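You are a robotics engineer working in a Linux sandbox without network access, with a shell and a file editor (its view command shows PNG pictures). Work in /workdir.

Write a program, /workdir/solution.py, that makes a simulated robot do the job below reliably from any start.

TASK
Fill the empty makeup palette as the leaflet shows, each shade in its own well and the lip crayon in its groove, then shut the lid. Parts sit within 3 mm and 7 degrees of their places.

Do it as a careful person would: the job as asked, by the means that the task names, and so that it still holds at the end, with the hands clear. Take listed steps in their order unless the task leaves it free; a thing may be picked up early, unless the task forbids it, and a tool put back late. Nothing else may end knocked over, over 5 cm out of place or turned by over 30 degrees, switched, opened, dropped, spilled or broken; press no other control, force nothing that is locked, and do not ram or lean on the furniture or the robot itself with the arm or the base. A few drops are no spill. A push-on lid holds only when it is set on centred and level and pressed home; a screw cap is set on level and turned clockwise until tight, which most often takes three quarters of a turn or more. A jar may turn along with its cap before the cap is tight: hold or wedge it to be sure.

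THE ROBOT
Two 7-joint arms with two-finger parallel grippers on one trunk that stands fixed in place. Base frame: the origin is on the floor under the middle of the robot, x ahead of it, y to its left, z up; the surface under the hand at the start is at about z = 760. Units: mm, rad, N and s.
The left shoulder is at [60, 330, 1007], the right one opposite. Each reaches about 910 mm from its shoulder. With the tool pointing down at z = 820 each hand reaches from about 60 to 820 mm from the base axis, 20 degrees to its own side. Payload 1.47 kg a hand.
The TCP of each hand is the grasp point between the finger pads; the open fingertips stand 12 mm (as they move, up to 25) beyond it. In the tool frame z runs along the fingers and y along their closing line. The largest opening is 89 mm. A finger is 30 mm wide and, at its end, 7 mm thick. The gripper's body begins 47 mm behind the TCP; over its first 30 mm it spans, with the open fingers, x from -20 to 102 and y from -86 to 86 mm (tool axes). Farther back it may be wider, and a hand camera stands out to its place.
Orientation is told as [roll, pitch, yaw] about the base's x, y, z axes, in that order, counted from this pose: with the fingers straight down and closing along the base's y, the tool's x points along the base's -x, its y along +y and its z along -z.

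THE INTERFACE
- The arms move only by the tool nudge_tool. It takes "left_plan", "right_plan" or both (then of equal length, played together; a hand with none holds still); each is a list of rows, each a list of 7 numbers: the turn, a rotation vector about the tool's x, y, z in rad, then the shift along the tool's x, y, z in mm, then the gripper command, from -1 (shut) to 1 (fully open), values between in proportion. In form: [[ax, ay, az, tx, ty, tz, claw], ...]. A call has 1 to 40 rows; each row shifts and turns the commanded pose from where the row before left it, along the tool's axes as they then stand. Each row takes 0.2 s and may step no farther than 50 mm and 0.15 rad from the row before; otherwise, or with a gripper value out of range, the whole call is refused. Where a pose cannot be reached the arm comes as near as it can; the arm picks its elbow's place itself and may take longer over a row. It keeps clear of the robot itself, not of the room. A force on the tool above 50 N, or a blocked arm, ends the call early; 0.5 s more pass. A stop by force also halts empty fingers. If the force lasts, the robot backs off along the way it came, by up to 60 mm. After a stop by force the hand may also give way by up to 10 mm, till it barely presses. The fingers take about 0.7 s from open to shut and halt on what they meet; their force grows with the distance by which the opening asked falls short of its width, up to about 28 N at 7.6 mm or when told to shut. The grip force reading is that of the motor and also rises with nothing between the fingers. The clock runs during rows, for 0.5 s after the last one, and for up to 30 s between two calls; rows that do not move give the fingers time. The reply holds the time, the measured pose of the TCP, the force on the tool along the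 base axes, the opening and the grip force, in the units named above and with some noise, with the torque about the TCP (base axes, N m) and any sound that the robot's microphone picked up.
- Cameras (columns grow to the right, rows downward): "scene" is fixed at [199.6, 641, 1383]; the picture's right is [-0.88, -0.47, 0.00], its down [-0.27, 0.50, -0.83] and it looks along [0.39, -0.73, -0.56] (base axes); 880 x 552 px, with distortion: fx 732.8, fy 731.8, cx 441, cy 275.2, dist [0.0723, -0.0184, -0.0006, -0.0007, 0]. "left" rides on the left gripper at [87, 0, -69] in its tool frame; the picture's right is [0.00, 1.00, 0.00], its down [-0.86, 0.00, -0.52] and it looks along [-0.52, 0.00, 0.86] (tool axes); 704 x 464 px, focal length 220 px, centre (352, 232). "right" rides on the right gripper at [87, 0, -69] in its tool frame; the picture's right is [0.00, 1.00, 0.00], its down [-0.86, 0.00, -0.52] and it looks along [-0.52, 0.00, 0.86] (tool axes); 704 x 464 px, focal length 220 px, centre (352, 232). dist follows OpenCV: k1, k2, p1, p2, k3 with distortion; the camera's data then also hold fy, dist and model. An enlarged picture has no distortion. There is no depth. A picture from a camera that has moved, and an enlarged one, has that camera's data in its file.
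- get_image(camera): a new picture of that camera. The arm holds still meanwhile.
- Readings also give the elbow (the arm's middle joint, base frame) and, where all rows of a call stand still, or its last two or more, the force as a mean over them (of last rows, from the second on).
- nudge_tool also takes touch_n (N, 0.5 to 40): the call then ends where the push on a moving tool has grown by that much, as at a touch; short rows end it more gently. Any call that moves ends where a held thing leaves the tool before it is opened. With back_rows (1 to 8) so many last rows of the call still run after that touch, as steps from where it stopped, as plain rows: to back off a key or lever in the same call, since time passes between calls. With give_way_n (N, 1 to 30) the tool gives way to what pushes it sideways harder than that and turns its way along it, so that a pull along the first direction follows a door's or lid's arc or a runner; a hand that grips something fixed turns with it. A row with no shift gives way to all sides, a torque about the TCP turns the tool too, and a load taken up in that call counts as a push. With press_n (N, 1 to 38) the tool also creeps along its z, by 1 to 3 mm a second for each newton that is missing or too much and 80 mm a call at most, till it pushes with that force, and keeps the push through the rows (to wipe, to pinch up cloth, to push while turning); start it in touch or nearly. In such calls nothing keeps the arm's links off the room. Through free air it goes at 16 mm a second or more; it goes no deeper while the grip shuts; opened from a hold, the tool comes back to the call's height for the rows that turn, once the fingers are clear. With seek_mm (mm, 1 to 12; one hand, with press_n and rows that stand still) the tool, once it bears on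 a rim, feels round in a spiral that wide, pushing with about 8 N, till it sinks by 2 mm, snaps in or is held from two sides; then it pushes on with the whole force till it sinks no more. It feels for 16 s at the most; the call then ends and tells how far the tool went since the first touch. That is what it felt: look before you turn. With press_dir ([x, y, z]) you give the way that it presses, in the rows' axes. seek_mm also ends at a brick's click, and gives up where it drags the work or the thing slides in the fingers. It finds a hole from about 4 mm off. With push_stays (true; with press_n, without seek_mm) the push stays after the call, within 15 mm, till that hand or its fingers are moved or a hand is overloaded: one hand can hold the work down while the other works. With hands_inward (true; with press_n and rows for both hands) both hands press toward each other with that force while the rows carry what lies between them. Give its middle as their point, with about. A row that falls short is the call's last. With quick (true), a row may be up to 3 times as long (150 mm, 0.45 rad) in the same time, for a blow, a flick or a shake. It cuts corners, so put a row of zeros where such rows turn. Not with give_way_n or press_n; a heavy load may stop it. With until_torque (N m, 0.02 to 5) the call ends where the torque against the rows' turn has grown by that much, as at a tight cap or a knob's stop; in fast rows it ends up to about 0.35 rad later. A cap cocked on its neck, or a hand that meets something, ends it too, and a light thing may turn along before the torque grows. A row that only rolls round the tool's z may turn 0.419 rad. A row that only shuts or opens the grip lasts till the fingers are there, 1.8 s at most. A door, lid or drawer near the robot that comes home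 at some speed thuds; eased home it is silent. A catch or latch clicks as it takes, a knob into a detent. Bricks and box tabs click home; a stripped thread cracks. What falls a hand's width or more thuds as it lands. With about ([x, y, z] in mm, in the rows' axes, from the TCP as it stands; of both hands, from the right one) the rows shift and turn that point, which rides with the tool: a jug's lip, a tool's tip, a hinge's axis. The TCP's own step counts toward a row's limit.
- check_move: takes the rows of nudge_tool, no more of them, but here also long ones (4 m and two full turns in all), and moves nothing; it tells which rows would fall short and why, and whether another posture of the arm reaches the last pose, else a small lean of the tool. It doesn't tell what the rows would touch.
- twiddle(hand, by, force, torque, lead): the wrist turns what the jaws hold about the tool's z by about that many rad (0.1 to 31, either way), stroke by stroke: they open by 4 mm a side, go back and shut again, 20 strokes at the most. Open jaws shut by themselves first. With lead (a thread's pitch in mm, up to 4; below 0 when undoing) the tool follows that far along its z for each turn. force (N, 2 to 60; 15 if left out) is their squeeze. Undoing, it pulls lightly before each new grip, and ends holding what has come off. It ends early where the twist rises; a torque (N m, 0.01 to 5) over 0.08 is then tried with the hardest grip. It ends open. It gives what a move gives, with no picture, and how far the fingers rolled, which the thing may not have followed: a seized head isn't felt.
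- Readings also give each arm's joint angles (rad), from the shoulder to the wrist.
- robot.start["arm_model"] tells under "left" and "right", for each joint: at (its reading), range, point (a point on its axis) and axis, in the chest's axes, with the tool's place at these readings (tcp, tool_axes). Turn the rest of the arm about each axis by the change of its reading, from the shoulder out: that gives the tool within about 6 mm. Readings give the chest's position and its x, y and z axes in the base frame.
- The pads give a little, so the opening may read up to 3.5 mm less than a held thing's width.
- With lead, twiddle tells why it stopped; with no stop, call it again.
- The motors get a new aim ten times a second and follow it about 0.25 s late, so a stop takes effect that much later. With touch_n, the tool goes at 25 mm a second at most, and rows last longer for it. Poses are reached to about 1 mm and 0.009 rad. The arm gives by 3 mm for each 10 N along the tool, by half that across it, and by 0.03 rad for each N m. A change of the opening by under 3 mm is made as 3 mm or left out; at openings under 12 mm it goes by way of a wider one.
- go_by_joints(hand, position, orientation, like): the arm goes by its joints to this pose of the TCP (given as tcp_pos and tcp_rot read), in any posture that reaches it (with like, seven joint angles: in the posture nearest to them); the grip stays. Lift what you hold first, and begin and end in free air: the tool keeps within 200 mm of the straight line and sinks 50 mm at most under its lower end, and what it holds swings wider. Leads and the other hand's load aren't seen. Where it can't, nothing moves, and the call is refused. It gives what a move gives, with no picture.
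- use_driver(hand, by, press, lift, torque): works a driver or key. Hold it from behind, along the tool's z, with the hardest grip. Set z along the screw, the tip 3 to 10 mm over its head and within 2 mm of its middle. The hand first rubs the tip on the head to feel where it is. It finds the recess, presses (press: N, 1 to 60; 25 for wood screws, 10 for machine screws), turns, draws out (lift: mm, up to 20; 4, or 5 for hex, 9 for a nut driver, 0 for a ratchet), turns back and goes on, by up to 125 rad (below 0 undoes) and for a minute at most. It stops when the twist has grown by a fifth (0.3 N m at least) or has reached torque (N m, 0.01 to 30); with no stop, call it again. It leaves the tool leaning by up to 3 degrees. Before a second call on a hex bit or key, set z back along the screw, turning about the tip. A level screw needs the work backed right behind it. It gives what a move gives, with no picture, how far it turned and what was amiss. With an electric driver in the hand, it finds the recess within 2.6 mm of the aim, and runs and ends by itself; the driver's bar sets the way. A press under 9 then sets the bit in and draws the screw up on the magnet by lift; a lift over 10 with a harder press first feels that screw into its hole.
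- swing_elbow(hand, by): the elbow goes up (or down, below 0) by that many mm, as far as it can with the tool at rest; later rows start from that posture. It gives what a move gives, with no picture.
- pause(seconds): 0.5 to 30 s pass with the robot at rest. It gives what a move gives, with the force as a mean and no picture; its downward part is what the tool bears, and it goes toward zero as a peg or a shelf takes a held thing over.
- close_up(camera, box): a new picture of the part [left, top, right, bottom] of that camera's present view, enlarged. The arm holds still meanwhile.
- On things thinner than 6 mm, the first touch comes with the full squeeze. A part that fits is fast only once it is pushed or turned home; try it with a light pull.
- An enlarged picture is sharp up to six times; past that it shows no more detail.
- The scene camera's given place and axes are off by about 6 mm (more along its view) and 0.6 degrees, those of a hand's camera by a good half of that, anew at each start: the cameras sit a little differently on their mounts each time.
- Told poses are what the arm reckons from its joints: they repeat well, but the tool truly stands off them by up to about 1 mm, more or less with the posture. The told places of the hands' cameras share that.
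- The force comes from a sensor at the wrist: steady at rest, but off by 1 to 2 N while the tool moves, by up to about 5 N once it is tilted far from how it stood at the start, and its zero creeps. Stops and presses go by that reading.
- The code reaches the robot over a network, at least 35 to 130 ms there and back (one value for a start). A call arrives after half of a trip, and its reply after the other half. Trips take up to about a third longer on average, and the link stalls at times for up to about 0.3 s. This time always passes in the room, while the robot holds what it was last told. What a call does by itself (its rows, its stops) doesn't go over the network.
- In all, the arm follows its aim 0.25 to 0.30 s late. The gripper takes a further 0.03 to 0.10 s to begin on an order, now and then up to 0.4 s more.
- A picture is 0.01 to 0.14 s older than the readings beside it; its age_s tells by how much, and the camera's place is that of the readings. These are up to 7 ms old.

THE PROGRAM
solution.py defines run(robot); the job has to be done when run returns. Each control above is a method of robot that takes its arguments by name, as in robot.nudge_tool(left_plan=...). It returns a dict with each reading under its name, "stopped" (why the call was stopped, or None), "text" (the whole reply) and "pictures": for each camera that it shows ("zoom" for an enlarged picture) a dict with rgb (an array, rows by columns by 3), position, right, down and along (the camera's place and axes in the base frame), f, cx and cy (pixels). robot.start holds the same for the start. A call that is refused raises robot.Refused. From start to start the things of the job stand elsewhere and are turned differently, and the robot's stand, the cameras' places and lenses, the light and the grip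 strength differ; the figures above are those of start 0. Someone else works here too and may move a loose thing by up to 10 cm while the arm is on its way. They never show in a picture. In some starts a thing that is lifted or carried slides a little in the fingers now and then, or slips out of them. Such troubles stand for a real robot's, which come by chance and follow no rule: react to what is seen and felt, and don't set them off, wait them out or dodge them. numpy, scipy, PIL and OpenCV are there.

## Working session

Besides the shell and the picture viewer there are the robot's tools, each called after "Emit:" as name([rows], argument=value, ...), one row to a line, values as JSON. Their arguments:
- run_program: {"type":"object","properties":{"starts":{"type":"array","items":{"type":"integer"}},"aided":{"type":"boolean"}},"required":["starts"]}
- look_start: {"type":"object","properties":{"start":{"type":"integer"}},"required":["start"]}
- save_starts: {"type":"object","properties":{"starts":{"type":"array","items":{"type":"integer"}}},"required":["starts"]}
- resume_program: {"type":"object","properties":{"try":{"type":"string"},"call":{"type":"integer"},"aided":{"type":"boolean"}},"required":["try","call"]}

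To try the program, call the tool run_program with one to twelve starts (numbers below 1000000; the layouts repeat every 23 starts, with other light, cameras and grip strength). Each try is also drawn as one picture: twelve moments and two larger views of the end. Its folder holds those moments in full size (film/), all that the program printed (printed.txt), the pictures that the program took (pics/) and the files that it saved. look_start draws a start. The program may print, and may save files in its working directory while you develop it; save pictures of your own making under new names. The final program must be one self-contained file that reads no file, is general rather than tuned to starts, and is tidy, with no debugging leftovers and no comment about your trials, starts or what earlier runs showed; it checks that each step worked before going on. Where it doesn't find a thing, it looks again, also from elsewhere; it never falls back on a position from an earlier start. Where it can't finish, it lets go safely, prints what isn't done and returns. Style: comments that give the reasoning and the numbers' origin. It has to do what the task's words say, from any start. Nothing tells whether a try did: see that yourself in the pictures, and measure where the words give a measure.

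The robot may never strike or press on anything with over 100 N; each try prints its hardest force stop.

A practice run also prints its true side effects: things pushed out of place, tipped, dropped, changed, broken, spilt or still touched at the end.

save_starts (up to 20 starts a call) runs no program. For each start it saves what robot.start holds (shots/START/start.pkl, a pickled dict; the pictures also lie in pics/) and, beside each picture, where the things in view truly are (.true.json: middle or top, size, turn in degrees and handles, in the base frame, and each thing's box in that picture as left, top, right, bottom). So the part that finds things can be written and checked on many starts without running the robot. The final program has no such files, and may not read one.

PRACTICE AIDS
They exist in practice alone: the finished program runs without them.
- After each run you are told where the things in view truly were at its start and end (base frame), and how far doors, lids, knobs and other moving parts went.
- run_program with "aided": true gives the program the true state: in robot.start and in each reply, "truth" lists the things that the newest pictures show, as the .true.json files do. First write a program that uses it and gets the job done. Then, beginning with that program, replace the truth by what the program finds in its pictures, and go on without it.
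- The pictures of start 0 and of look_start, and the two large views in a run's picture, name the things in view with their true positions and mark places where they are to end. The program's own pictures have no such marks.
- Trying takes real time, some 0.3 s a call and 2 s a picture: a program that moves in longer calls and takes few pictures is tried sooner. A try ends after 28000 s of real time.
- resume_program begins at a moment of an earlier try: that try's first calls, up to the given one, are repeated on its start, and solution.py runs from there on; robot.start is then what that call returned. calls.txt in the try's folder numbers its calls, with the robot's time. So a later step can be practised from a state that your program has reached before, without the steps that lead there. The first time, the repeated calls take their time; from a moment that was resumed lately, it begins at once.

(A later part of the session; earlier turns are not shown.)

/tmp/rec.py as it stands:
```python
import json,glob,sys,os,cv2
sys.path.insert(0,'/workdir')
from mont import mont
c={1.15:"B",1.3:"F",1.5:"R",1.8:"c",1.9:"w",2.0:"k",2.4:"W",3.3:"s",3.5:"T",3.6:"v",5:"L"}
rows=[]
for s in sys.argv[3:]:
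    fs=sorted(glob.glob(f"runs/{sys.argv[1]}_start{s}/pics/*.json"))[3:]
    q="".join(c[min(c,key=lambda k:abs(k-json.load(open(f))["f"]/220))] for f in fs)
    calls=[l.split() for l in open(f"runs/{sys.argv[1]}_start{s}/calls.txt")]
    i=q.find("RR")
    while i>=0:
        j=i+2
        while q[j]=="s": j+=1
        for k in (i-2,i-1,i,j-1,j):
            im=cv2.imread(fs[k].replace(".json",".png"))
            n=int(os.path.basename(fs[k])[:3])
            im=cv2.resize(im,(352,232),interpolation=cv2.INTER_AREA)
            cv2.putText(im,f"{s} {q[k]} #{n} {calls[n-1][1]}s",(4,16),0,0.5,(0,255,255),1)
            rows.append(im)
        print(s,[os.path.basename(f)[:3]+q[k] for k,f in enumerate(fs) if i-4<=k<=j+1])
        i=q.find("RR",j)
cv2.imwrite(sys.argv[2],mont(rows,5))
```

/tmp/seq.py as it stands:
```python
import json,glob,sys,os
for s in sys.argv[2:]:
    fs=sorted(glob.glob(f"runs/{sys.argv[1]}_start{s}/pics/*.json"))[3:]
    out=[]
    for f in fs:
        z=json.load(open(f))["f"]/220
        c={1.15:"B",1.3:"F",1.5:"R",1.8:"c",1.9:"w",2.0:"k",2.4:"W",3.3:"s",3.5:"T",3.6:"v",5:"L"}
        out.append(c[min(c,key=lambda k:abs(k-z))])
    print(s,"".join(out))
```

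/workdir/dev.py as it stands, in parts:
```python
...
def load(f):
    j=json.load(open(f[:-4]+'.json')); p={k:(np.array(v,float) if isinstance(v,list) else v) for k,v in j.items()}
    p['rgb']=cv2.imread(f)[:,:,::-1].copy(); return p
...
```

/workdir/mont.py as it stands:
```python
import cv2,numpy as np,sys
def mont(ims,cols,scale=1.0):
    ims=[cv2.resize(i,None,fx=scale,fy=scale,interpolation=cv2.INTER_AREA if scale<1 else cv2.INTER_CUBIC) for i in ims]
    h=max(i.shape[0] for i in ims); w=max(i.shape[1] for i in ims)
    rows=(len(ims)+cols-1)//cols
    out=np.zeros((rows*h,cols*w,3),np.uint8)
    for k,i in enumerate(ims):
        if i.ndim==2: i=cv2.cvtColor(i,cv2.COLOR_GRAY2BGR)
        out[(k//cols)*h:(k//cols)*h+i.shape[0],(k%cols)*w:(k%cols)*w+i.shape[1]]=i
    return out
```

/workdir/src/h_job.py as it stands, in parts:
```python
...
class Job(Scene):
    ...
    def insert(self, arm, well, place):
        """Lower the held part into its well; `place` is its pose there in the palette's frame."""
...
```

Emit:
run_program(starts=[248,249,250,251,252,253,254,255,256,257,258,265])

```text
start 248: the program ran to its end; ended at 822 s after 508 calls; force stops 0; side effects: none; picture: runs/078_start248/film.png
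truly, at the start (base frame, mm): refill case middle [608.0, -108.0, 773.0], turned 89.0 degrees; eyeshadow refill middle [505.0, -254.0, 773.0], turned 18.0 degrees; eyeshadow refill middle [436.0, 0.0, 773.0], turned 167.0 degrees; eyeshadow refill middle [486.0, -361.0, 773.0], turned 180.0 degrees; eyeshadow refill middle [545.0, 83.0, 773.0], turned -173.0 degrees; eyeshadow refill middle [642.0, -269.0, 773.0], turned -90.0 degrees; eyeshadow refill middle [413.0, 60.0, 772.0], turned 133.0 degrees; eyeshadow refill middle [479.0, 136.0, 773.0], turned 131.0 degrees; eyeshadow refill middle [657.0, -402.0, 767.0], turned -41.0 degrees; blush refill middle [488.0, 64.0, 773.0], turned -132.0 degrees; blush refill middle [424.0, -110.0, 773.0], turned -178.0 degrees; lip crayon middle [422.0, -228.0, 773.0], turned -86.0 degrees; refill case lid middle [500.0, -106.0, 833.0], turned to 120.0 degrees (shut 0.0, open 120.0); project board middle [552.0, -101.0, 765.0], turned -90.0 degrees; bangle middle [629.0, 238.0, 765.0], turned -79.0 degrees; palette leaflet middle [800.0, -45.0, 893.0], turned -90.0 degrees
truly, at the end (base frame, mm): refill case middle [609.0, -109.0, 773.0], turned 89.0 degrees; eyeshadow refill middle [573.0, -196.0, 781.0], turned -1.0 degrees; eyeshadow refill middle [573.0, -154.0, 781.0], turned -1.0 degrees; eyeshadow refill middle [575.0, -112.0, 781.0], turned 179.0 degrees; eyeshadow refill middle [575.0, -70.0, 781.0], turned 179.0 degrees; eyeshadow refill middle [618.0, -197.0, 781.0], turned -92.0 degrees; eyeshadow refill middle [620.0, -156.0, 781.0], turned 89.0 degrees; eyeshadow refill middle [620.0, -113.0, 781.0], turned 89.0 degrees; eyeshadow refill middle [621.0, -72.0, 781.0], turned -1.0 degrees; blush refill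 middle [576.0, -23.0, 781.0], turned -74.0 degrees; blush refill middle [622.0, -25.0, 781.0], turned -135.0 degrees; lip crayon middle [655.0, -134.0, 781.0], turned -91.0 degrees; bangle middle [629.0, 238.0, 765.0], turned -79.0 degrees; swatch card middle [715.0, -560.0, 760.0], turned -84.0 degrees
truly, parts that move: refill case lid turns from 0 (shut) to 120 (open) degrees: 120 at the start, -0 to 120 on the way, -0 at the end; mirror light knob turns from 0 (shut) to 120 (open) degrees: 0 at the start, 0 to 0 on the way, 0 at the end; mirror head turns from 0 (shut) to 180 (open) degrees: 0 at the start, 0 to 0 on the way, 0 at the end

start 249: the program ran to its end; ended at 590 s after 399 calls; force stops 0; side effects: none; picture: runs/078_start249/film.png
truly, at the start (base frame, mm): refill case middle [587.0, -70.0, 773.0], turned -90.0 degrees; eyeshadow refill middle [460.0, 14.0, 773.0], turned -148.0 degrees; eyeshadow refill middle [507.0, 89.0, 773.0], turned 42.0 degrees; eyeshadow refill middle [496.0, -274.0, 773.0], turned -18.0 degrees; eyeshadow refill middle [465.0, 185.0, 773.0], turned 163.0 degrees; eyeshadow refill middle [470.0, -66.0, 773.0], turned 103.0 degrees; eyeshadow refill middle [523.0, 207.0, 771.0], turned -87.0 degrees; eyeshadow refill middle [406.0, 77.0, 770.0], turned -82.0 degrees; eyeshadow refill middle [505.0, -221.0, 773.0], turned -155.0 degrees; blush refill middle [638.0, 193.0, 773.0], turned 117.0 degrees; blush refill middle [690.0, -333.0, 772.0], turned 148.0 degrees; lip crayon middle [464.0, -134.0, 773.0], turned 30.0 degrees; bangle middle [606.0, 348.0, 765.0], turned -124.0 degrees; project board middle [552.0, -70.0, 765.0], turned -90.0 degrees; refill case lid middle [696.0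, -70.0, 833.0], turned to 120.0 degrees (shut 0.0, open 120.0); brush washing bowl middle [761.0, 315.0, 789.0], turned -8.0 degrees
truly, at the end (base frame, mm): refill case middle [587.0, -70.0, 773.0], turned -90.0 degrees; eyeshadow refill middle [622.0, 19.0, 781.0], turned -180.0 degrees; eyeshadow refill middle [622.0, -23.0, 781.0], turned 0.0 degrees; eyeshadow refill middle [622.0, -66.0, 781.0], turned 0.0 degrees; eyeshadow refill middle [622.0, -108.0, 781.0], turned -180.0 degrees; eyeshadow refill middle [577.0, 18.0, 781.0], turned 90.0 degrees; eyeshadow refill middle [577.0, -23.0, 781.0], turned -90.0 degrees; eyeshadow refill middle [576.0, -66.0, 781.0], turned -90.0 degrees; eyeshadow refill middle [576.0, -108.0, 781.0], turned -180.0 degrees; blush refill middle [622.0, -155.0, 781.0], turned 117.0 degrees; blush refill middle [576.0, -156.0, 781.0], turned 149.0 degrees; lip crayon middle [542.0, -44.0, 781.0], turned 90.0 degrees; bangle middle [606.0, 348.0, 765.0], turned -124.0 degrees; swatch card middle [715.0, -510.0, 760.0], turned -84.0 degrees; brush washing bowl middle [761.0, 315.0, 789.0], turned -8.0 degrees
truly, parts that move: refill case lid turns from 0 (shut) to 120 (open) degrees: 120 at the start, -0 to 120 on the way, -0 at the end; silver hair clip arm turns from 0 (shut) to 24 (open) degrees: -0 at the start, -0 to -0 on the way, -0 at the end; mirror head turns from 0 (shut) to 180 (open) degrees: 0 at the start, 0 to 0 on the way, 0 at the end; mirror light knob turns from 0 (shut) to 120 (open) degrees: 0 at the start, 0 to 0 on the way, 0 at the end

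start 250: the program ran to its end; ended at 557 s after 349 calls; force stops 0; side effects: none; picture: runs/078_start250/film.png
truly, at the start (base frame, mm): refill case middle [637.0, -20.0, 773.0], turned -90.0 degrees; eyeshadow refill middle [726.0, -247.0, 773.0], turned -29.0 degrees; eyeshadow refill middle [530.0, 234.0, 773.0], turned -159.0 degrees; eyeshadow refill middle [507.0, -192.0, 773.0], turned 170.0 degrees; eyeshadow refill middle [458.0, 244.0, 771.0], turned 17.0 degrees; eyeshadow refill middle [559.0, -270.0, 773.0], turned 156.0 degrees; eyeshadow refill middle [544.0, 150.0, 773.0], turned 46.0 degrees; eyeshadow refill middle [613.0, 227.0, 773.0], turned -123.0 degrees; eyeshadow refill middle [597.0, -170.0, 773.0], turned 71.0 degrees; blush refill middle [629.0, 148.0, 773.0], turned -68.0 degrees; blush refill middle [487.0, 96.0, 773.0], turned 75.0 degrees; lip crayon middle [692.0, -178.0, 773.0], turned -162.0 degrees; bangle middle [663.0, 336.0, 765.0], turned -69.0 degrees; project board middle [602.0, -20.0, 765.0], turned -90.0 degrees; refill case lid middle [746.0, -20.0, 833.0], turned to 120.0 degrees (shut 0.0, open 120.0); brush washing bowl middle [819.0, 364.0, 789.0], turned -8.0 degrees
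truly, at the end (base frame, mm): refill case middle [637.0, -20.0, 773.0], turned -90.0 degrees; eyeshadow refill middle [673.0, 68.0, 781.0], turned 0.0 degrees; eyeshadow refill middle [672.0, 26.0, 781.0], turned -180.0 degrees; eyeshadow refill middle [672.0, -17.0, 781.0], turned -180.0 degrees; eyeshadow refill middle [672.0, -58.0, 781.0], turned -180.0 degrees; eyeshadow refill middle [626.0, 68.0, 781.0], turned -179.0 degrees; eyeshadow refill middle [627.0, 26.0, 781.0], turned 90.0 degrees; eyeshadow refill middle [626.0, -16.0, 781.0], turned -90.0 degrees; eyeshadow refill middle [626.0, -59.0, 781.0], turned 90.0 degrees; blush refill middle [672.0, -105.0, 781.0], turned -100.0 degrees; blush refill middle [626.0, -105.0, 781.0], turned 76.0 degrees; lip crayon middle [591.0, 6.0, 781.0], turned -90.0 degrees; bangle middle [663.0, 336.0, 765.0], turned -69.0 degrees; swatch card middle [765.0, -460.0, 760.0], turned -84.0 degrees
truly, parts that move: refill case lid turns from 0 (shut) to 120 (open) degrees: 120 at the start, -0 to 120 on the way, -0 at the end; mirror light knob turns from 0 (shut) to 120 (open) degrees: 0 at the start, 0 to 0 on the way, 0 at the end; mirror head turns from 0 (shut) to 180 (open) degrees: 0 at the start, 0 to 0 on the way, 0 at the end; silver hair clip arm turns from 0 (shut) to 24 (open) degrees: -0 at the start, -0 to -0 on the way, -0 at the end

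start 251: the program ran to its end; ended at 612 s after 399 calls; force stops 0; side effects: none; picture: runs/078_start251/film.png
truly, at the start (base frame, mm): refill case middle [587.0, 30.0, 773.0], turned -90.0 degrees; eyeshadow refill middle [459.0, -208.0, 773.0], turned 4.0 degrees; eyeshadow refill middle [581.0, 306.0, 771.0], turned -103.0 degrees; eyeshadow refill middle [618.0, -230.0, 773.0], turned 115.0 degrees; eyeshadow refill middle [440.0, 151.0, 773.0], turned 7.0 degrees; eyeshadow refill middle [484.0, 30.0, 773.0], turned -18.0 degrees; eyeshadow refill middle [493.0, 225.0, 773.0], turned 137.0 degrees; eyeshadow refill middle [585.0, 200.0, 773.0], turned 52.0 degrees; eyeshadow refill middle [676.0, -244.0, 772.0], turned -32.0 degrees; blush refill middle [492.0, 303.0, 772.0], turned 108.0 degrees; blush refill middle [583.0, -172.0, 773.0], turned -2.0 degrees; lip crayon middle [447.0, -72.0, 773.0], turned 117.0 degrees; project board middle [552.0, 30.0, 765.0], turned -90.0 degrees; bangle middle [592.0, 413.0, 765.0], turned -56.0 degrees; refill case lid middle [696.0, 30.0, 833.0], turned to 120.0 degrees (shut 0.0, open 120.0); brush washing bowl middle [766.0, 393.0, 786.0], turned 1.0 degrees
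truly, at the end (base frame, mm): refill case middle [587.0, 30.0, 773.0], turned -90.0 degrees; eyeshadow refill middle [622.0, 118.0, 781.0], turned 0.0 degrees; eyeshadow refill middle [622.0, 76.0, 781.0], turned 180.0 degrees; eyeshadow refill middle [622.0, 34.0, 781.0], turned -180.0 degrees; eyeshadow refill middle [623.0, -9.0, 781.0], turned 0.0 degrees; eyeshadow refill middle [577.0, 117.0, 781.0], turned 0.0 degrees; eyeshadow refill middle [576.0, 75.0, 781.0], turned -180.0 degrees; eyeshadow refill middle [577.0, 33.0, 781.0], turned 90.0 degrees; eyeshadow refill middle [577.0, -8.0, 781.0], turned 0.0 degrees; blush refill middle [622.0, -55.0, 781.0], turned 32.0 degrees; blush refill middle [577.0, -56.0, 781.0], turned -2.0 degrees; lip crayon middle [542.0, 56.0, 781.0], turned 90.0 degrees; bangle middle [592.0, 413.0, 765.0], turned -56.0 degrees; swatch card middle [715.0, -410.0, 760.0], turned -84.0 degrees; palette lid middle [745.0, -515.0, 771.0], turned to -0.0 degrees (shut 0.0, open 135.0); eyeshadow palette middle [745.0, -515.0, 764.0], turned -35.0 degrees
truly, parts that move: refill case lid turns from 0 (shut) to 120 (open) degrees: 120 at the start, -0 to 120 on the way, -0 at the end; palette lid turns from 0 (shut) to 135 (open) degrees: -0 at the start, -0 to -0 on the way, -0 at the end; mirror light knob turns from 0 (shut) to 120 (open) degrees: 0 at the start, 0 to 0 on the way, 0 at the end

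start 252: the program ran to its end; ended at 608 s after 399 calls; force stops 0; side effects: none; picture: runs/078_start252/film.png
truly, at the start (base frame, mm): refill case middle [587.0, -20.0, 773.0], turned -90.0 degrees; eyeshadow refill middle [621.0, -283.0, 773.0], turned 110.0 degrees; eyeshadow refill middle [634.0, 198.0, 773.0], turned -105.0 degrees; eyeshadow refill middle [492.0, -129.0, 773.0], turned 95.0 degrees; eyeshadow refill middle [534.0, 196.0, 773.0], turned -122.0 degrees; eyeshadow refill middle [419.0, -161.0, 773.0], turned -95.0 degrees; eyeshadow refill middle [461.0, 204.0, 773.0], turned -168.0 degrees; eyeshadow refill middle [423.0, 135.0, 773.0], turned 18.0 degrees; eyeshadow refill middle [682.0, -311.0, 767.0], turned -116.0 degrees; blush refill middle [433.0, 64.0, 773.0], turned -159.0 degrees; blush refill middle [663.0, -169.0, 773.0], turned 81.0 degrees; lip crayon middle [551.0, -215.0, 773.0], turned 129.0 degrees; project board middle [552.0, -20.0, 765.0], turned -90.0 degrees; refill case lid middle [696.0, -20.0, 833.0], turned to 120.0 degrees (shut 0.0, open 120.0); bangle middle [582.0, 349.0, 765.0], turned -100.0 degrees
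truly, at the end (base frame, mm): refill case middle [587.0, -20.0, 773.0], turned -90.0 degrees; eyeshadow refill middle [622.0, 68.0, 781.0], turned 180.0 degrees; eyeshadow refill middle [621.0, 27.0, 781.0], turned -180.0 degrees; eyeshadow refill middle [621.0, -16.0, 781.0], turned 90.0 degrees; eyeshadow refill middle [622.0, -59.0, 781.0], turned 180.0 degrees; eyeshadow refill middle [576.0, 68.0, 781.0], turned -90.0 degrees; eyeshadow refill middle [576.0, 27.0, 781.0], turned -180.0 degrees; eyeshadow refill middle [575.0, -16.0, 781.0], turned 0.0 degrees; eyeshadow refill middle [576.0, -57.0, 781.0], turned -90.0 degrees; blush refill middle [621.0, -105.0, 781.0], turned -159.0 degrees; blush refill middle [576.0, -105.0, 781.0], turned -173.0 degrees; lip crayon middle [541.0, 5.0, 781.0], turned 90.0 degrees; bangle middle [582.0, 349.0, 765.0], turned -100.0 degrees; swatch card middle [715.0, -460.0, 760.0], turned -84.0 degrees; palette lid middle [745.0, -565.0, 771.0], turned to -0.0 degrees (shut 0.0, open 135.0); brush washing bowl middle [773.0, 367.0, 789.0], turned -3.0 degrees
truly, parts that move: refill case lid turns from 0 (shut) to 120 (open) degrees: 120 at the start, -0 to 120 on the way, -0 at the end; palette lid turns from 0 (shut) to 135 (open) degrees: -0 at the start, -0 to -0 on the way, -0 at the end; mirror light knob turns from 0 (shut) to 120 (open) degrees: 0 at the start, 0 to 0 on the way, 0 at the end; mirror head turns from 0 (shut) to 180 (open) degrees: 0 at the start, 0 to 0 on the way, 0 at the end

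start 253: the program ran to its end; ended at 682 s after 460 calls; force stops 0; side effects: none; picture: runs/078_start253/film.png
truly, at the start (base frame, mm): refill case middle [637.0, -20.0, 773.0], turned -90.0 degrees; eyeshadow refill middle [731.0, -293.0, 773.0], turned -73.0 degrees; eyeshadow refill middle [468.0, 165.0, 773.0], turned 78.0 degrees; eyeshadow refill middle [528.0, -147.0, 773.0], turned 82.0 degrees; eyeshadow refill middle [474.0, 98.0, 773.0], turned 76.0 degrees; eyeshadow refill middle [538.0, 15.0, 773.0], turned -64.0 degrees; eyeshadow refill middle [570.0, 242.0, 773.0], turned 41.0 degrees; eyeshadow refill middle [668.0, 156.0, 773.0], turned -16.0 degrees; eyeshadow refill middle [721.0, -218.0, 773.0], turned -157.0 degrees; blush refill middle [664.0, 268.0, 769.0], turned -123.0 degrees; blush refill middle [458.0, -115.0, 771.0], turned -6.0 degrees; lip crayon middle [534.0, -250.0, 773.0], turned -24.0 degrees; project board middle [602.0, -20.0, 765.0], turned -90.0 degrees
truly, at the end (base frame, mm): refill case middle [637.0, -20.0, 773.0], turned -90.0 degrees; eyeshadow refill middle [672.0, 68.0, 781.0], turned 0.0 degrees; eyeshadow refill middle [672.0, 26.0, 781.0], turned 0.0 degrees; eyeshadow refill middle [672.0, -16.0, 781.0], turned 90.0 degrees; eyeshadow refill middle [672.0, -58.0, 781.0], turned 90.0 degrees; eyeshadow refill middle [626.0, 68.0, 781.0], turned -90.0 degrees; eyeshadow refill middle [626.0, 25.0, 781.0], turned 0.0 degrees; eyeshadow refill middle [625.0, -17.0, 781.0], turned 0.0 degrees; eyeshadow refill middle [626.0, -59.0, 781.0], turned -180.0 degrees; blush refill middle [673.0, -106.0, 781.0], turned 146.0 degrees; blush refill middle [626.0, -105.0, 781.0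], turned -5.0 degrees; lip crayon middle [591.0, 4.0, 781.0], turned -90.0 degrees; bangle middle [643.0, 413.0, 765.0], turned -77.0 degrees; swatch card middle [765.0, -460.0, 760.0], turned -84.0 degrees
truly, parts that move: refill case lid turns from 0 (shut) to 120 (open) degrees: 120 at the start, -0 to 120 on the way, -0 at the end; mirror light knob turns from 0 (shut) to 120 (open) degrees: 0 at the start, 0 to 0 on the way, 0 at the end; mirror head turns from 0 (shut) to 180 (open) degrees: 0 at the start, 0 to 0 on the way, 0 at the end

start 254: the program ran to its end; ended at 766 s after 490 calls; force stops 0; side effects: none; picture: runs/078_start254/film.png
truly, at the start (base frame, mm): refill case middle [712.0, -55.0, 773.0], turned 89.0 degrees; eyeshadow refill middle [773.0, -347.0, 771.0], turned -54.0 degrees; eyeshadow refill middle [579.0, 70.0, 773.0], turned 146.0 degrees; eyeshadow refill middle [541.0, -282.0, 773.0], turned 40.0 degrees; eyeshadow refill middle [600.0, 220.0, 767.0], turned -74.0 degrees; eyeshadow refill middle [597.0, -344.0, 772.0], turned -149.0 degrees; eyeshadow refill middle [567.0, 154.0, 773.0], turned -117.0 degrees; eyeshadow refill middle [667.0, 142.0, 773.0], turned 88.0 degrees; eyeshadow refill middle [543.0, -218.0, 773.0], turned -49.0 degrees; blush refill middle [719.0, 168.0, 773.0], turned -11.0 degrees; blush refill middle [621.0, -273.0, 773.0], turned -76.0 degrees; lip crayon middle [525.0, -37.0, 773.0], turned -75.0 degrees; refill case lid middle [603.0, -53.0, 833.0], turned to 120.0 degrees (shut 0.0, open 120.0); project board middle [652.0, -70.0, 765.0], turned -90.0 degrees; bangle middle [677.0, 310.0, 765.0], turned -89.0 degrees
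truly, at the end (base frame, mm): refill case middle [712.0, -55.0, 773.0], turned 89.0 degrees; eyeshadow refill middle [677.0, -143.0, 781.0], turned -1.0 degrees; eyeshadow refill middle [677.0, -101.0, 781.0], turned 179.0 degrees; eyeshadow refill middle [678.0, -59.0, 781.0], turned 0.0 degrees; eyeshadow refill middle [678.0, -17.0, 781.0], turned -90.0 degrees; eyeshadow refill middle [723.0, -144.0, 781.0], turned -91.0 degrees; eyeshadow refill middle [723.0, -102.0, 781.0], turned -91.0 degrees; eyeshadow refill middle [723.0, -60.0, 781.0], turned 89.0 degrees; eyeshadow refill middle [725.0, -17.0, 781.0], turned 179.0 degrees; blush refill middle [678.0, 29.0, 781.0], turned -11.0 degrees; blush refill middle [725.0, 30.0, 781.0], turned -75.0 degrees; lip crayon middle [758.0, -82.0, 781.0], turned -91.0 degrees; bangle middle [677.0, 310.0, 765.0], turned -89.0 degrees
truly, parts that move: refill case lid turns from 0 (shut) to 120 (open) degrees: 120 at the start, -0 to 120 on the way, -0 at the end; mirror light knob turns from 0 (shut) to 120 (open) degrees: 0 at the start, 0 to 0 on the way, 0 at the end; mirror head turns from 0 (shut) to 180 (open) degrees: 0 at the start, 0 to 0 on the way, 0 at the end

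start 255: the program ran to its end; ended at 621 s after 419 calls; force stops 0; side effects: none; picture: runs/078_start255/film.png
truly, at the start (base frame, mm): refill case middle [537.0, 80.0, 773.0], turned -90.0 degrees; eyeshadow refill middle [478.0, -176.0, 773.0], turned -173.0 degrees; eyeshadow refill middle [466.0, 292.0, 773.0], turned -127.0 degrees; eyeshadow refill middle [528.0, -142.0, 773.0], turned -47.0 degrees; eyeshadow refill middle [380.0, 234.0, 773.0], turned -65.0 degrees; eyeshadow refill middle [607.0, -139.0, 773.0], turned 98.0 degrees; eyeshadow refill middle [538.0, 300.0, 773.0], turned 0.0 degrees; eyeshadow refill middle [397.0, 138.0, 773.0], turned 83.0 degrees; eyeshadow refill middle [419.0, -6.0, 773.0], turned 25.0 degrees; blush refill middle [560.0, 366.0, 770.0], turned -135.0 degrees; blush refill middle [372.0, 73.0, 773.0], turned -105.0 degrees; lip crayon middle [371.0, -110.0, 773.0], turned -123.0 degrees; project board middle [502.0, 80.0, 765.0], turned -90.0 degrees; refill case lid middle [646.0, 80.0, 833.0], turned to 120.0 degrees (shut 0.0, open 120.0); bangle middle [575.0, 458.0, 765.0], turned -72.0 degrees; palette leaflet middle [750.0, 155.0, 893.0], turned -90.0 degrees
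truly, at the end (base frame, mm): refill case middle [538.0, 79.0, 773.0], turned -90.0 degrees; eyeshadow refill middle [573.0, 167.0, 781.0], turned -180.0 degrees; eyeshadow refill middle [573.0, 125.0, 781.0], turned 180.0 degrees; eyeshadow refill middle [573.0, 83.0, 781.0], turned -90.0 degrees; eyeshadow refill middle [573.0, 41.0, 781.0], turned -90.0 degrees; eyeshadow refill middle [527.0, 167.0, 781.0], turned 90.0 degrees; eyeshadow refill middle [527.0, 125.0, 781.0], turned 0.0 degrees; eyeshadow refill middle [528.0, 82.0, 781.0], turned 90.0 degrees; eyeshadow refill middle [528.0, 41.0, 781.0], turned 0.0 degrees; blush refill middle [573.0, -7.0, 781.0], turned 149.0 degrees; blush refill middle [527.0, -6.0, 781.0], turned -103.0 degrees; lip crayon middle [492.0, 105.0, 781.0], turned -91.0 degrees; bangle middle [575.0, 458.0, 765.0], turned -72.0 degrees; swatch card middle [665.0, -360.0, 760.0], turned -84.0 degrees; brush washing bowl middle [701.0, 473.0, 789.0], turned 2.0 degrees; palette lid middle [695.0, -465.0, 771.0], turned to -0.0 degrees (shut 0.0, open 135.0)
truly, parts that move: refill case lid turns from 0 (shut) to 120 (open) degrees: 120 at the start, -0 to 120 on the way, -0 at the end; palette lid turns from 0 (shut) to 135 (open) degrees: -0 at the start, -0 to -0 on the way, -0 at the end; mirror light knob turns from 0 (shut) to 120 (open) degrees: 0 at the start, 0 to 0 on the way, 0 at the end

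start 256: the program ran to its end; ended at 704 s after 463 calls; force stops 0; side effects: none; picture: runs/078_start256/film.png
truly, at the start (base frame, mm): refill case middle [637.0, 30.0, 773.0], turned -90.0 degrees; eyeshadow refill middle [457.0, -83.0, 771.0], turned 58.0 degrees; eyeshadow refill middle [461.0, 209.0, 772.0], turned -117.0 degrees; eyeshadow refill middle [587.0, -259.0, 770.0], turned 38.0 degrees; eyeshadow refill middle [641.0, 218.0, 773.0], turned -1.0 degrees; eyeshadow refill middle [484.0, -132.0, 773.0], turned -89.0 degrees; eyeshadow refill middle [502.0, 271.0, 773.0], turned -82.0 degrees; eyeshadow refill middle [680.0, 278.0, 773.0], turned -112.0 degrees; eyeshadow refill middle [521.0, -211.0, 773.0], turned -138.0 degrees; blush refill middle [531.0, 174.0, 773.0], turned 167.0 degrees; blush refill middle [715.0, -134.0, 773.0], turned 7.0 degrees; lip crayon middle [475.0, 94.0, 773.0], turned -93.0 degrees; project board middle [602.0, 30.0, 765.0], turned -90.0 degrees; refill case lid middle [746.0, 30.0, 833.0], turned to 120.0 degrees (shut 0.0, open 120.0); bangle middle [640.0, 452.0, 765.0], turned -68.0 degrees
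truly, at the end (base frame, mm): refill case middle [637.0, 30.0, 773.0], turned -90.0 degrees; eyeshadow refill middle [672.0, 118.0, 781.0], turned -90.0 degrees; eyeshadow refill middle [673.0, 76.0, 781.0], turned 90.0 degrees; eyeshadow refill middle [672.0, 33.0, 781.0], turned 90.0 degrees; eyeshadow refill middle [672.0, -8.0, 781.0], turned -90.0 degrees; eyeshadow refill middle [627.0, 118.0, 781.0], turned -90.0 degrees; eyeshadow refill middle [627.0, 76.0, 781.0], turned -90.0 degrees; eyeshadow refill middle [627.0, 34.0, 781.0], turned -90.0 degrees; eyeshadow refill middle [626.0, -9.0, 781.0], turned 180.0 degrees; blush refill middle [672.0, -56.0, 781.0], turned 168.0 degrees; blush refill middle [626.0, -55.0, 781.0], turned 99.0 degrees; lip crayon middle [592.0, 56.0, 781.0], turned -90.0 degrees; bangle middle [640.0, 452.0, 765.0], turned -68.0 degrees
truly, parts that move: refill case lid turns from 0 (shut) to 120 (open) degrees: 120 at the start, -0 to 120 on the way, -0 at the end; mirror light knob turns from 0 (shut) to 120 (open) degrees: 0 at the start, 0 to 0 on the way, 0 at the end; mirror head turns from 0 (shut) to 180 (open) degrees: 0 at the start, 0 to 0 on the way, 0 at the end; palette lid turns from 0 (shut) to 135 (open) degrees: -0 at the start, -0 to -0 on the way, -0 at the end

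start 257: the program ran to its end; ended at 895 s after 540 calls; force stops 0; side effects: none; picture: runs/078_start257/film.png
truly, at the start (base frame, mm): refill case middle [714.0, -75.0, 773.0], turned 92.0 degrees; eyeshadow refill middle [535.0, -305.0, 773.0], turned 145.0 degrees; eyeshadow refill middle [544.0, 155.0, 773.0], turned -58.0 degrees; eyeshadow refill middle [509.0, -247.0, 771.0], turned 152.0 degrees; eyeshadow refill middle [708.0, 103.0, 773.0], turned -159.0 degrees; eyeshadow refill middle [693.0, -280.0, 773.0], turned 172.0 degrees; eyeshadow refill middle [587.0, 36.0, 773.0], turned -149.0 degrees; eyeshadow refill middle [645.0, 103.0, 773.0], turned -63.0 degrees; eyeshadow refill middle [613.0, -348.0, 771.0], turned 51.0 degrees; blush refill middle [694.0, 177.0, 773.0], turned -152.0 degrees; blush refill middle [567.0, -162.0, 773.0], turned -127.0 degrees; lip crayon middle [547.0, -70.0, 773.0], turned -90.0 degrees; refill case lid middle [605.0, -78.0, 833.0], turned to 120.0 degrees (shut 0.0, open 120.0); project board middle [652.0, -70.0, 765.0], turned -90.0 degrees
truly, at the end (base frame, mm): refill case middle [715.0, -75.0, 773.0], turned 92.0 degrees; eyeshadow refill middle [683.0, -164.0, 781.0], turned -178.0 degrees; eyeshadow refill middle [682.0, -122.0, 781.0], turned -88.0 degrees; eyeshadow refill middle [681.0, -80.0, 781.0], turned -178.0 degrees; eyeshadow refill middle [680.0, -38.0, 781.0], turned -178.0 degrees; eyeshadow refill middle [729.0, -163.0, 781.0], turned -178.0 degrees; eyeshadow refill middle [728.0, -120.0, 781.0], turned -178.0 degrees; eyeshadow refill middle [727.0, -78.0, 781.0], turned -88.0 degrees; eyeshadow refill middle [726.0, -36.0, 781.0], turned 92.0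 degrees; blush refill middle [678.0, 10.0, 781.0], turned -150.0 degrees; blush refill middle [724.0, 11.0, 781.0], turned -124.0 degrees; lip crayon middle [763.0, -99.0, 781.0], turned 92.0 degrees; bangle middle [699.0, 345.0, 765.0], turned -58.0 degrees
truly, parts that move: refill case lid turns from 0 (shut) to 120 (open) degrees: 120 at the start, -0 to 120 on the way, -0 at the end; mirror light knob turns from 0 (shut) to 120 (open) degrees: 0 at the start, 0 to 0 on the way, 0 at the end; mirror head turns from 0 (shut) to 180 (open) degrees: 0 at the start, 0 to 0 on the way, 0 at the end

start 258: the program ran to its end; ended at 593 s after 403 calls; force stops 0; side effects: none; picture: runs/078_start258/film.png
truly, at the start (base frame, mm): refill case middle [537.0, -70.0, 773.0], turned -90.0 degrees; eyeshadow refill middle [372.0, -250.0, 773.0], turned 174.0 degrees; eyeshadow refill middle [420.0, -5.0, 773.0], turned 155.0 degrees; eyeshadow refill middle [463.0, -359.0, 767.0], turned -8.0 degrees; eyeshadow refill middle [560.0, 129.0, 773.0], turned 87.0 degrees; eyeshadow refill middle [604.0, -324.0, 773.0], turned 101.0 degrees; eyeshadow refill middle [472.0, 220.0, 767.0], turned 77.0 degrees; eyeshadow refill middle [412.0, 161.0, 773.0], turned -123.0 degrees; eyeshadow refill middle [444.0, -291.0, 773.0], turned 95.0 degrees; blush refill middle [578.0, 188.0, 773.0], turned -163.0 degrees; blush refill middle [551.0, -245.0, 773.0], turned -11.0 degrees; lip crayon middle [368.0, 38.0, 773.0], turned -78.0 degrees; bangle middle [554.0, 342.0, 765.0], turned -82.0 degrees; project board middle [502.0, -70.0, 765.0], turned -90.0 degrees; refill case lid middle [646.0, -70.0, 833.0], turned to 120.0 degrees (shut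 0.0, open 120.0); brush washing bowl middle [700.0, 319.0, 789.0], turned -8.0 degrees
truly, at the end (base frame, mm): refill case middle [537.0, -70.0, 773.0], turned -90.0 degrees; eyeshadow refill middle [572.0, 17.0, 781.0], turned 180.0 degrees; eyeshadow refill middle [571.0, -25.0, 781.0], turned -180.0 degrees; eyeshadow refill middle [571.0, -67.0, 781.0], turned 90.0 degrees; eyeshadow refill middle [572.0, -109.0, 781.0], turned 90.0 degrees; eyeshadow refill middle [526.0, 17.0, 781.0], turned 90.0 degrees; eyeshadow refill middle [526.0, -25.0, 781.0], turned 90.0 degrees; eyeshadow refill middle [526.0, -66.0, 781.0], turned -90.0 degrees; eyeshadow refill middle [526.0, -109.0, 781.0], turned 89.0 degrees; blush refill middle [571.0, -156.0, 781.0], turned -178.0 degrees; blush refill middle [526.0, -155.0, 781.0], turned -11.0 degrees; lip crayon middle [490.0, -45.0, 781.0], turned -90.0 degrees; bangle middle [554.0, 342.0, 765.0], turned -82.0 degrees; swatch card middle [665.0, -510.0, 760.0], turned -84.0 degrees; brush washing bowl middle [700.0, 319.0, 789.0], turned -8.0 degrees; palette lid middle [695.0, -615.0, 771.0], turned to -0.0 degrees (shut 0.0, open 135.0)
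truly, parts that move: refill case lid turns from 0 (shut) to 120 (open) degrees: 120 at the start, -0 to 120 on the way, -0 at the end; palette lid turns from 0 (shut) to 135 (open) degrees: -0 at the start, -0 to -0 on the way, -0 at the end; mirror light knob turns from 0 (shut) to 120 (open) degrees: 0 at the start, 0 to 0 on the way, 0 at the end

start 265: the program ran to its end; ended at 691 s after 434 calls; force stops 0; side effects: none; picture: runs/078_start265/film.png
truly, at the start (base frame, mm): refill case middle [687.0, -70.0, 773.0], turned -90.0 degrees; eyeshadow refill middle [664.0, -257.0, 773.0], turned 127.0 degrees; eyeshadow refill middle [718.0, 145.0, 773.0], turned -127.0 degrees; eyeshadow refill middle [514.0, -163.0, 772.0], turned 35.0 degrees; eyeshadow refill middle [738.0, 221.0, 769.0], turned -55.0 degrees; eyeshadow refill middle [512.0, -222.0, 772.0], turned 16.0 degrees; eyeshadow refill middle [553.0, 36.0, 773.0], turned 55.0 degrees; eyeshadow refill middle [627.0, 149.0, 773.0], turned -118.0 degrees; eyeshadow refill middle [562.0, -295.0, 773.0], turned 147.0 degrees; blush refill middle [677.0, 203.0, 772.0], turned -5.0 degrees; blush refill middle [628.0, -360.0, 767.0], turned 5.0 degrees; lip crayon middle [578.0, -113.0, 773.0], turned 107.0 degrees; project board middle [652.0, -70.0, 765.0], turned -90.0 degrees
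truly, at the end (base frame, mm): refill case middle [689.0, -71.0, 773.0], turned -90.0 degrees; eyeshadow refill middle [724.0, 17.0, 781.0], turned 90.0 degrees; eyeshadow refill middle [724.0, -25.0, 781.0], turned -90.0 degrees; eyeshadow refill middle [723.0, -67.0, 781.0], turned 179.0 degrees; eyeshadow refill middle [723.0, -109.0, 781.0], turned -90.0 degrees; eyeshadow refill middle [678.0, 17.0, 781.0], turned 90.0 degrees; eyeshadow refill middle [678.0, -24.0, 781.0], turned 90.0 degrees; eyeshadow refill middle [678.0, -66.0, 781.0], turned -90.0 degrees; eyeshadow refill middle [678.0, -109.0, 781.0], turned 180.0 degrees; blush refill middle [723.0, -157.0, 781.0], turned -5.0 degrees; blush refill middle [677.0, -156.0, 781.0], turned 5.0 degrees; lip crayon middle [643.0, -46.0, 781.0], turned 90.0 degrees; bangle middle [725.0, 367.0, 765.0], turned -58.0 degrees
truly, parts that move: refill case lid turns from 0 (shut) to 120 (open) degrees: 120 at the start, -0 to 120 on the way, -0 at the end; mirror light knob turns from 0 (shut) to 120 (open) degrees: 0 at the start, 0 to 0 on the way, 0 at the end; mirror head turns from 0 (shut) to 180 (open) degrees: 0 at the start, 0 to 0 on the way, 0 at the end; palette lid turns from 0 (shut) to 135 (open) degrees: -0 at the start, -0 to -0 on the way, -0 at the end
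```

```bash
cd /workdir && cat > /tmp/meas2.py <<'E'
import numpy as np
W=[(35,88),(35,46),(35,4),(35,-38),(-11,88),(-11,46),(-11,4),(-11,-38),(35,-85),(-11,-85),(-46,25)]
R={
248:((609,-109,89),[(573,-196),(573,-154),(575,-112),(575,-70),(618,-197),(620,-156),(620,-113),(621,-72),(576,-23),(622,-25),(655,-134)]),
249:((587,-70,-90),[(622,19),(622,-23),(622,-66),(622,-108),(577,18),(577,-23),(576,-66),(576,-108),(622,-155),(576,-156),(542,-44)]),
250:((637,-20,-90),[(673,68),(672,26),(672,-17),(672,-58),(626,68),(627,26),(626,-16),(626,-59),(672,-105),(626,-105),(591,6)]),
251:((587,30,-90),[(622,118),(622,76),(622,34),(623,-9),(577,117),(576,75),(577,33),(577,-8),(622,-55),(577,-56),(542,56)]),
252:((587,-20,-90),[(622,68),(621,27),(621,-16),(622,-59),(576,68),(576,27),(575,-16),(576,-57),(621,-105),(576,-105),(541,5)]),
253:((637,-20,-90),[(672,68),(672,26),(672,-16),(672,-58),(626,68),(626,25),(625,-17),(626,-59),(673,-106),(626,-105),(591,4)]),
254:((712,-55,89),[(677,-143),(677,-101),(678,-59),(678,-17),(723,-144),(723,-102),(723,-60),(725,-17),(678,29),(725,30),(758,-82)]),
255:((538,79,-90),[(573,167),(573,125),(573,83),(573,41),(527,167),(527,125),(528,82),(528,41),(573,-7),(527,-6),(492,105)]),
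256:((637,30,-90),[(672,118),(673,76),(672,33),(672,-8),(627,118),(627,76),(627,34),(626,-9),(672,-56),(626,-55),(592,56)]),
257:((715,-75,92),[(683,-164),(682,-122),(681,-80),(680,-38),(729,-163),(728,-120),(727,-78),(726,-36),(678,10),(724,11),(763,-99)]),
258:((537,-70,-90),[(572,17),(571,-25),(571,-67),(572,-109),(526,17),(526,-25),(526,-66),(526,-109),(571,-156),(526,-155),(490,-45)]),
265:((689,-71,-90),[(724,17),(724,-25),(723,-67),(723,-109),(678,17),(678,-24),(678,-66),(678,-109),(723,-157),(677,-156),(643,-46)]),
}
for s,((x,y,a),P) in R.items():
    t=np.radians(a+90); M=np.array([[np.cos(t),-np.sin(t)],[np.sin(t),np.cos(t)]])
    print(s, "worst %.1f mm"%np.linalg.norm(np.array(P)-(np.array(W)@M.T+(x,y)),axis=1).max(), end="; ")
print()
E
python3 /tmp/meas2.py; S="248 249 250 251 252 253 254 255 256 257 258 265"; python3 /tmp/seq.py 078 $S; cat runs/078_start*/printed.txt | wc -c; sed -i 's/ {calls\[n-1\]\[1\]}s//' /tmp/rec.py; python3 /tmp/rec.py 078 v/rec078.png $S; cmp solution.py final_v72.py && cmp solution.py runs/078_start248/solution.py && echo "solution = tested file"
```

```text
248 worst 1.1 mm; 249 worst 1.4 mm; 250 worst 1.0 mm; 251 worst 1.4 mm; 252 worst 1.4 mm; 253 worst 1.4 mm; 254 worst 1.7 mm; 255 worst 1.4 mm; 256 worst 1.4 mm; 257 worst 1.6 mm; 258 worst 1.4 mm; 265 worst 1.4 mm; 
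248 kkkkkkcLRsssssssssssssssRBTsRTWvTWvTWvTWvTWvTWvTWvTWvTWvTWvcwvvvvBcvvcBcwvvvvvvvvvvvv
249 kkkkkkcLRssssssssssssssssTWvTWvTsssssTWvTWvTWvTWvTWvTWvTWvTWvcwvvvvvvvvvvvv
250 kkkkkkcLRssssssssssssssssTWvTWvTWvTWvTWvTWvTWvTWvTWvTsWvcwvvvvvvvvvvvv
251 kkkkkkcLRssssssssssssssTWvTssssTWvTWvTWvTWvTWvTWvTWvTWvTWvcwvvvvvvvvvvvv
252 kkkkkkcLRsssssssssssssTWvTWvTWvTWvTWvTWvTWvTWvTWvTWvcwvvvvvvvvvvvv
253 kkkkkkcLRsssssssssssssssssssssssssssTWvTWvTWvTWvTWvTWvTWvTWvTWvTWvcwvvvvvvvvvvvv
254 FkkkkkkcLRsssssssssssssTWvBTsTWvTWvTWvTRRssssTWvTWvTWvTWvTWvTWvBcwvvvvvvvvvvvv
255 kkkkkkcLRsssssssssssssssssssssssssTWvTWvTWvTWvTWvTWvTWvTWvTWvTWvcwvvvvvvvvvvvv
256 kkkkkkcLRsssssssssssssssTsWvTWvTWvTWvTWvTWvTWvTWvTWvTWvcwvvvvvvvvvvvv
257 FkkkkkkcLRssssssssssssssssTWvTWvTWvTWvTWvRBTsRTWvTWvTWvTWvBTWvRBcsRBcwvvvvvvvvvvvv
258 kkkkkkcLRssssssssssssssTWvTWvTWvTWvTWvTWvTWvTWvTWvTWvcwvvvvvvvvvvvv
265 kkkkkkcLRsssssssssssssTssssssTWvTWvTWvBTsTWvTWvTWvTWvTWvBTsTWvTWvcwvvvvvvvvvvvv
0
254 ['195T', '213W', '223v', '228T', '238R', '241R', '243s', '245s', '247s', '249s', '252T', '260W']
solution = tested file
```

View /workdir/v/rec078.png

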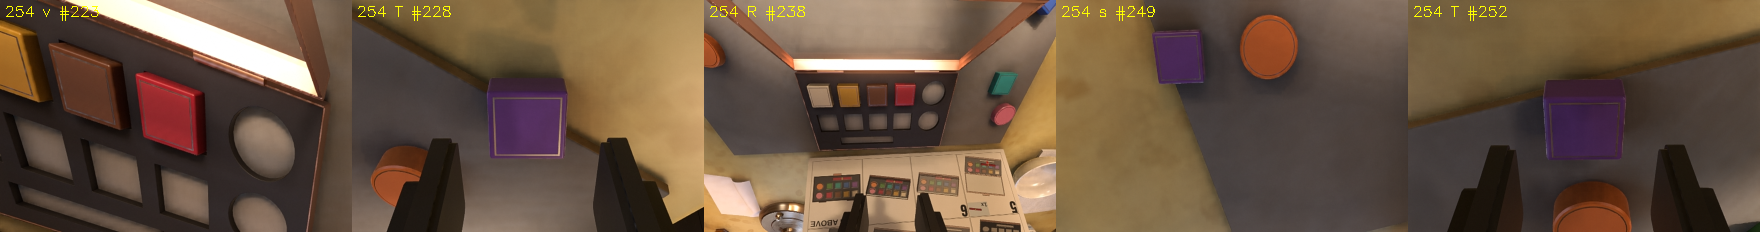

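```bash
cd /workdir && cat > /tmp/seg.py <<'E'
import json,glob,sys,os,cv2
sys.path.insert(0,'/workdir')
from mont import mont
c={1.15:"B",1.3:"F",1.5:"R",1.8:"c",1.9:"w",2.0:"k",2.4:"W",3.3:"s",3.5:"T",3.6:"v",5:"L"}
def seq(s):
    fs=sorted(glob.glob(f"runs/078_start{s}/pics/*.json"))[3:]
    return fs,"".join(c[min(c,key=lambda k:abs(k-json.load(open(f))["f"]/220))] for f in fs)
def tile(s,fs,q,k):
    im=cv2.resize(cv2.imread(fs[k].replace(".json",".png")),(352,232),interpolation=cv2.INTER_AREA)
    cv2.putText(im,f"{s} {q[k]} #{os.path.basename(fs[k])[:3]}",(4,16),0,0.5,(0,255,255),1); return im
fs,q=seq(248); i=q.find("cwvvvvB")
cv2.imwrite("v/s248.png",mont([tile(248,fs,q,k) for k in range(i,i+15)],5))
ims=[]
for s in (249,251,265):
    fs,q=seq(s); i=q.find("Tssss"); j=i+1
    while q[j]=="s": j+=1
    ims+=[tile(s,fs,q,k) for k in (i,i+1,j-2,j-1,j)]
cv2.imwrite("v/s249.png",mont(ims,5))
E
python3 /tmp/seg.py
```

```text
(no output)
```

View /workdir/v/s248.png

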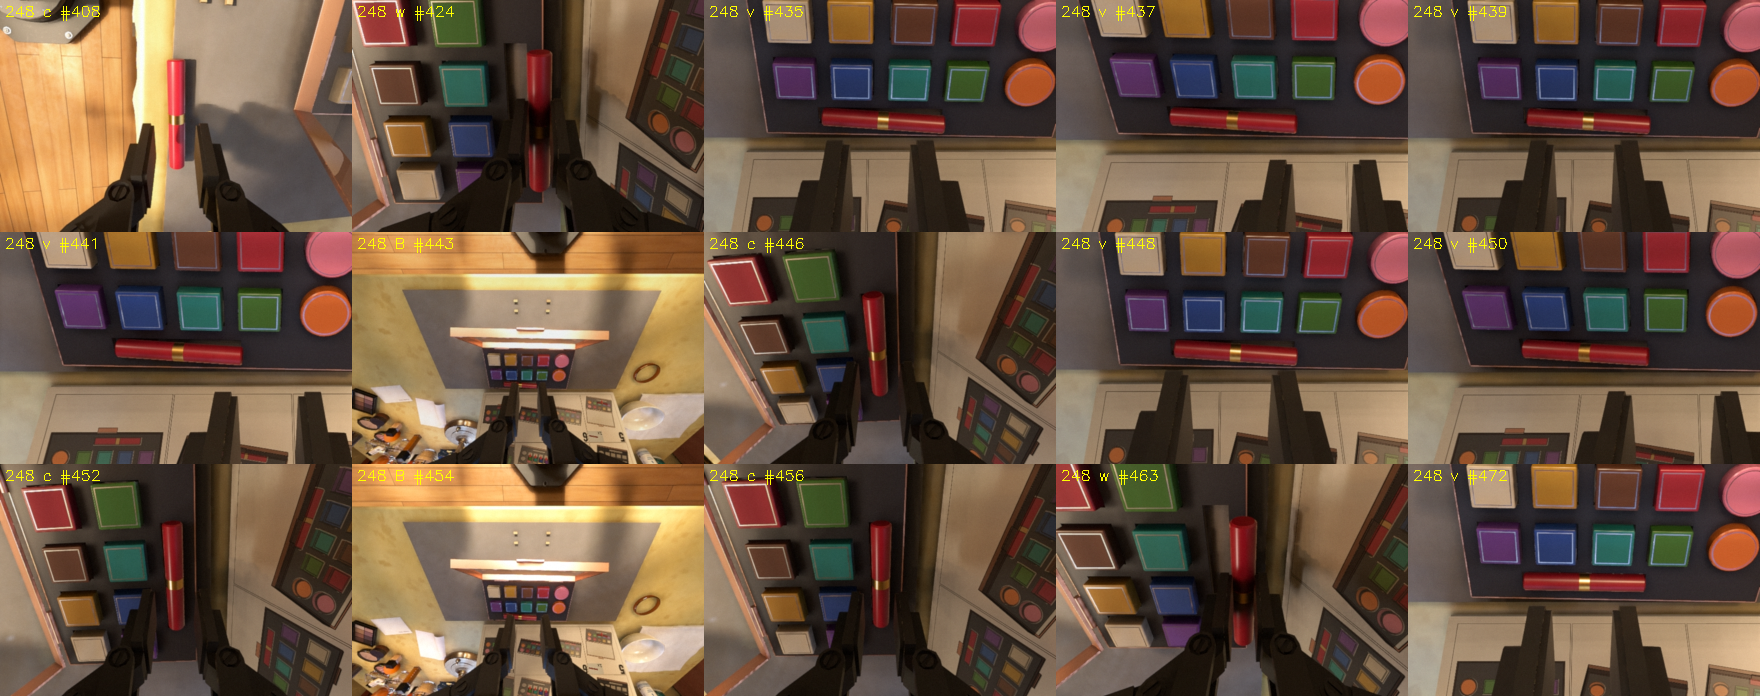

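View /workdir/v/s249.png

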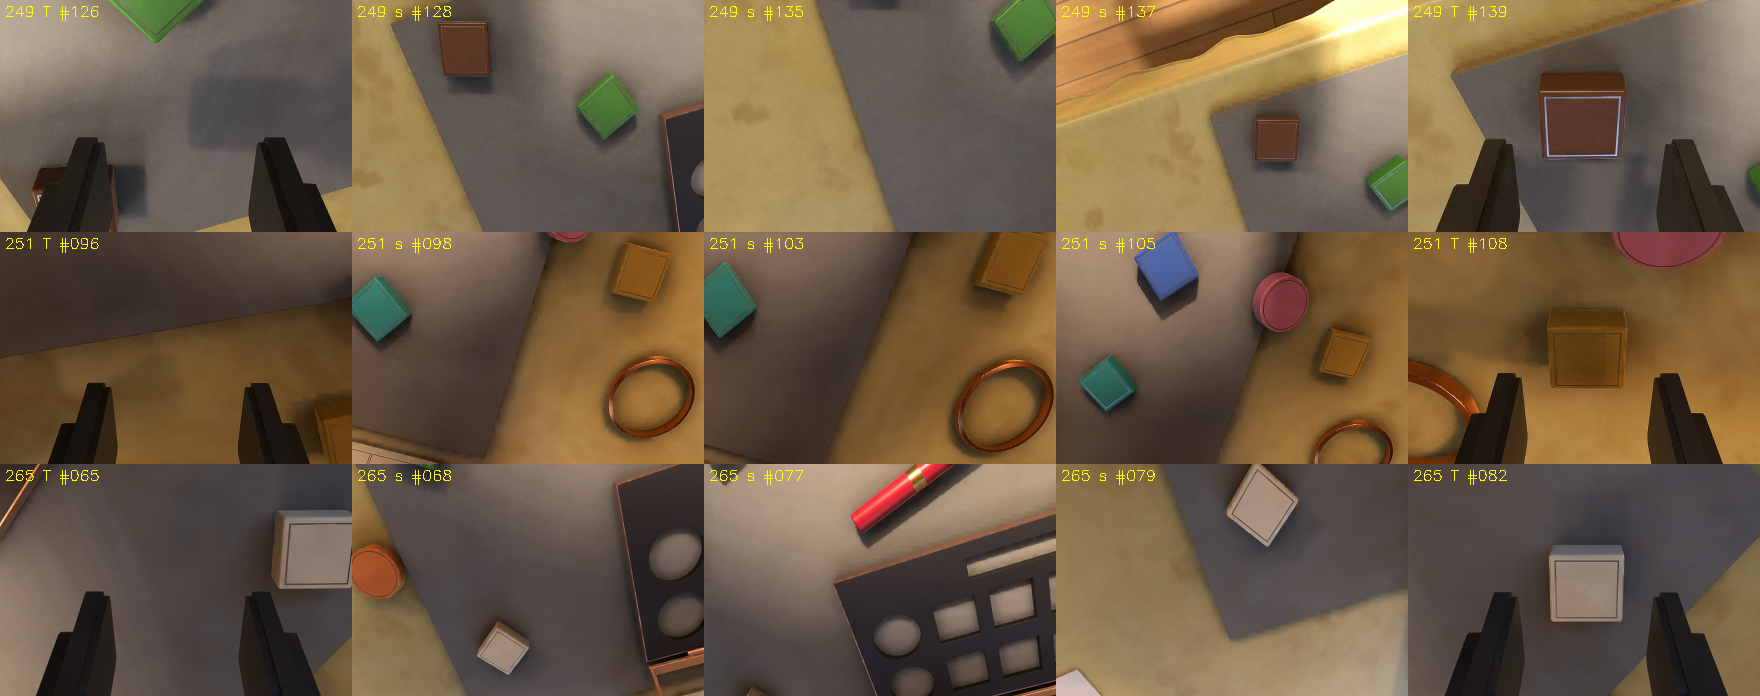

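```bash
cd /workdir && python3 - <<'E'
import glob,os
s=248
calls=[l.split() for l in open(f"runs/078_start{s}/calls.txt")]
cu=[int(c[0]) for c in calls if c[3]=="close_up"]
fs=[int(os.path.basename(f)[:3]) for f in sorted(glob.glob(f"runs/078_start{s}/pics/*.json"))[3:]]
m=dict(zip(fs,cu))
for want in ((424,435),(463,472)):
    a,b=m[want[0]],m[want[1]]
    print(a,b,"; ".join(f"{c[0]} +{float(c[1])-float(p[1]):.1f} {c[3][:5]}" for p,c in zip(calls[a-1:b],calls[a:b+1])))
E
```

```text
378 388 379 +1.4 nudge; 380 +1.1 nudge; 381 +1.1 nudge; 382 +1.7 nudge; 383 +4.9 nudge; 384 +1.2 nudge; 385 +1.3 nudge; 386 +1.1 swing; 387 +3.5 nudge; 388 +0.2 close; 389 +1.6 nudge
415 423 416 +1.4 nudge; 417 +1.0 nudge; 418 +1.1 nudge; 419 +2.2 nudge; 420 +1.3 nudge; 421 +1.3 nudge; 422 +3.5 nudge; 423 +0.1 close; 424 +1.9 nudge
```

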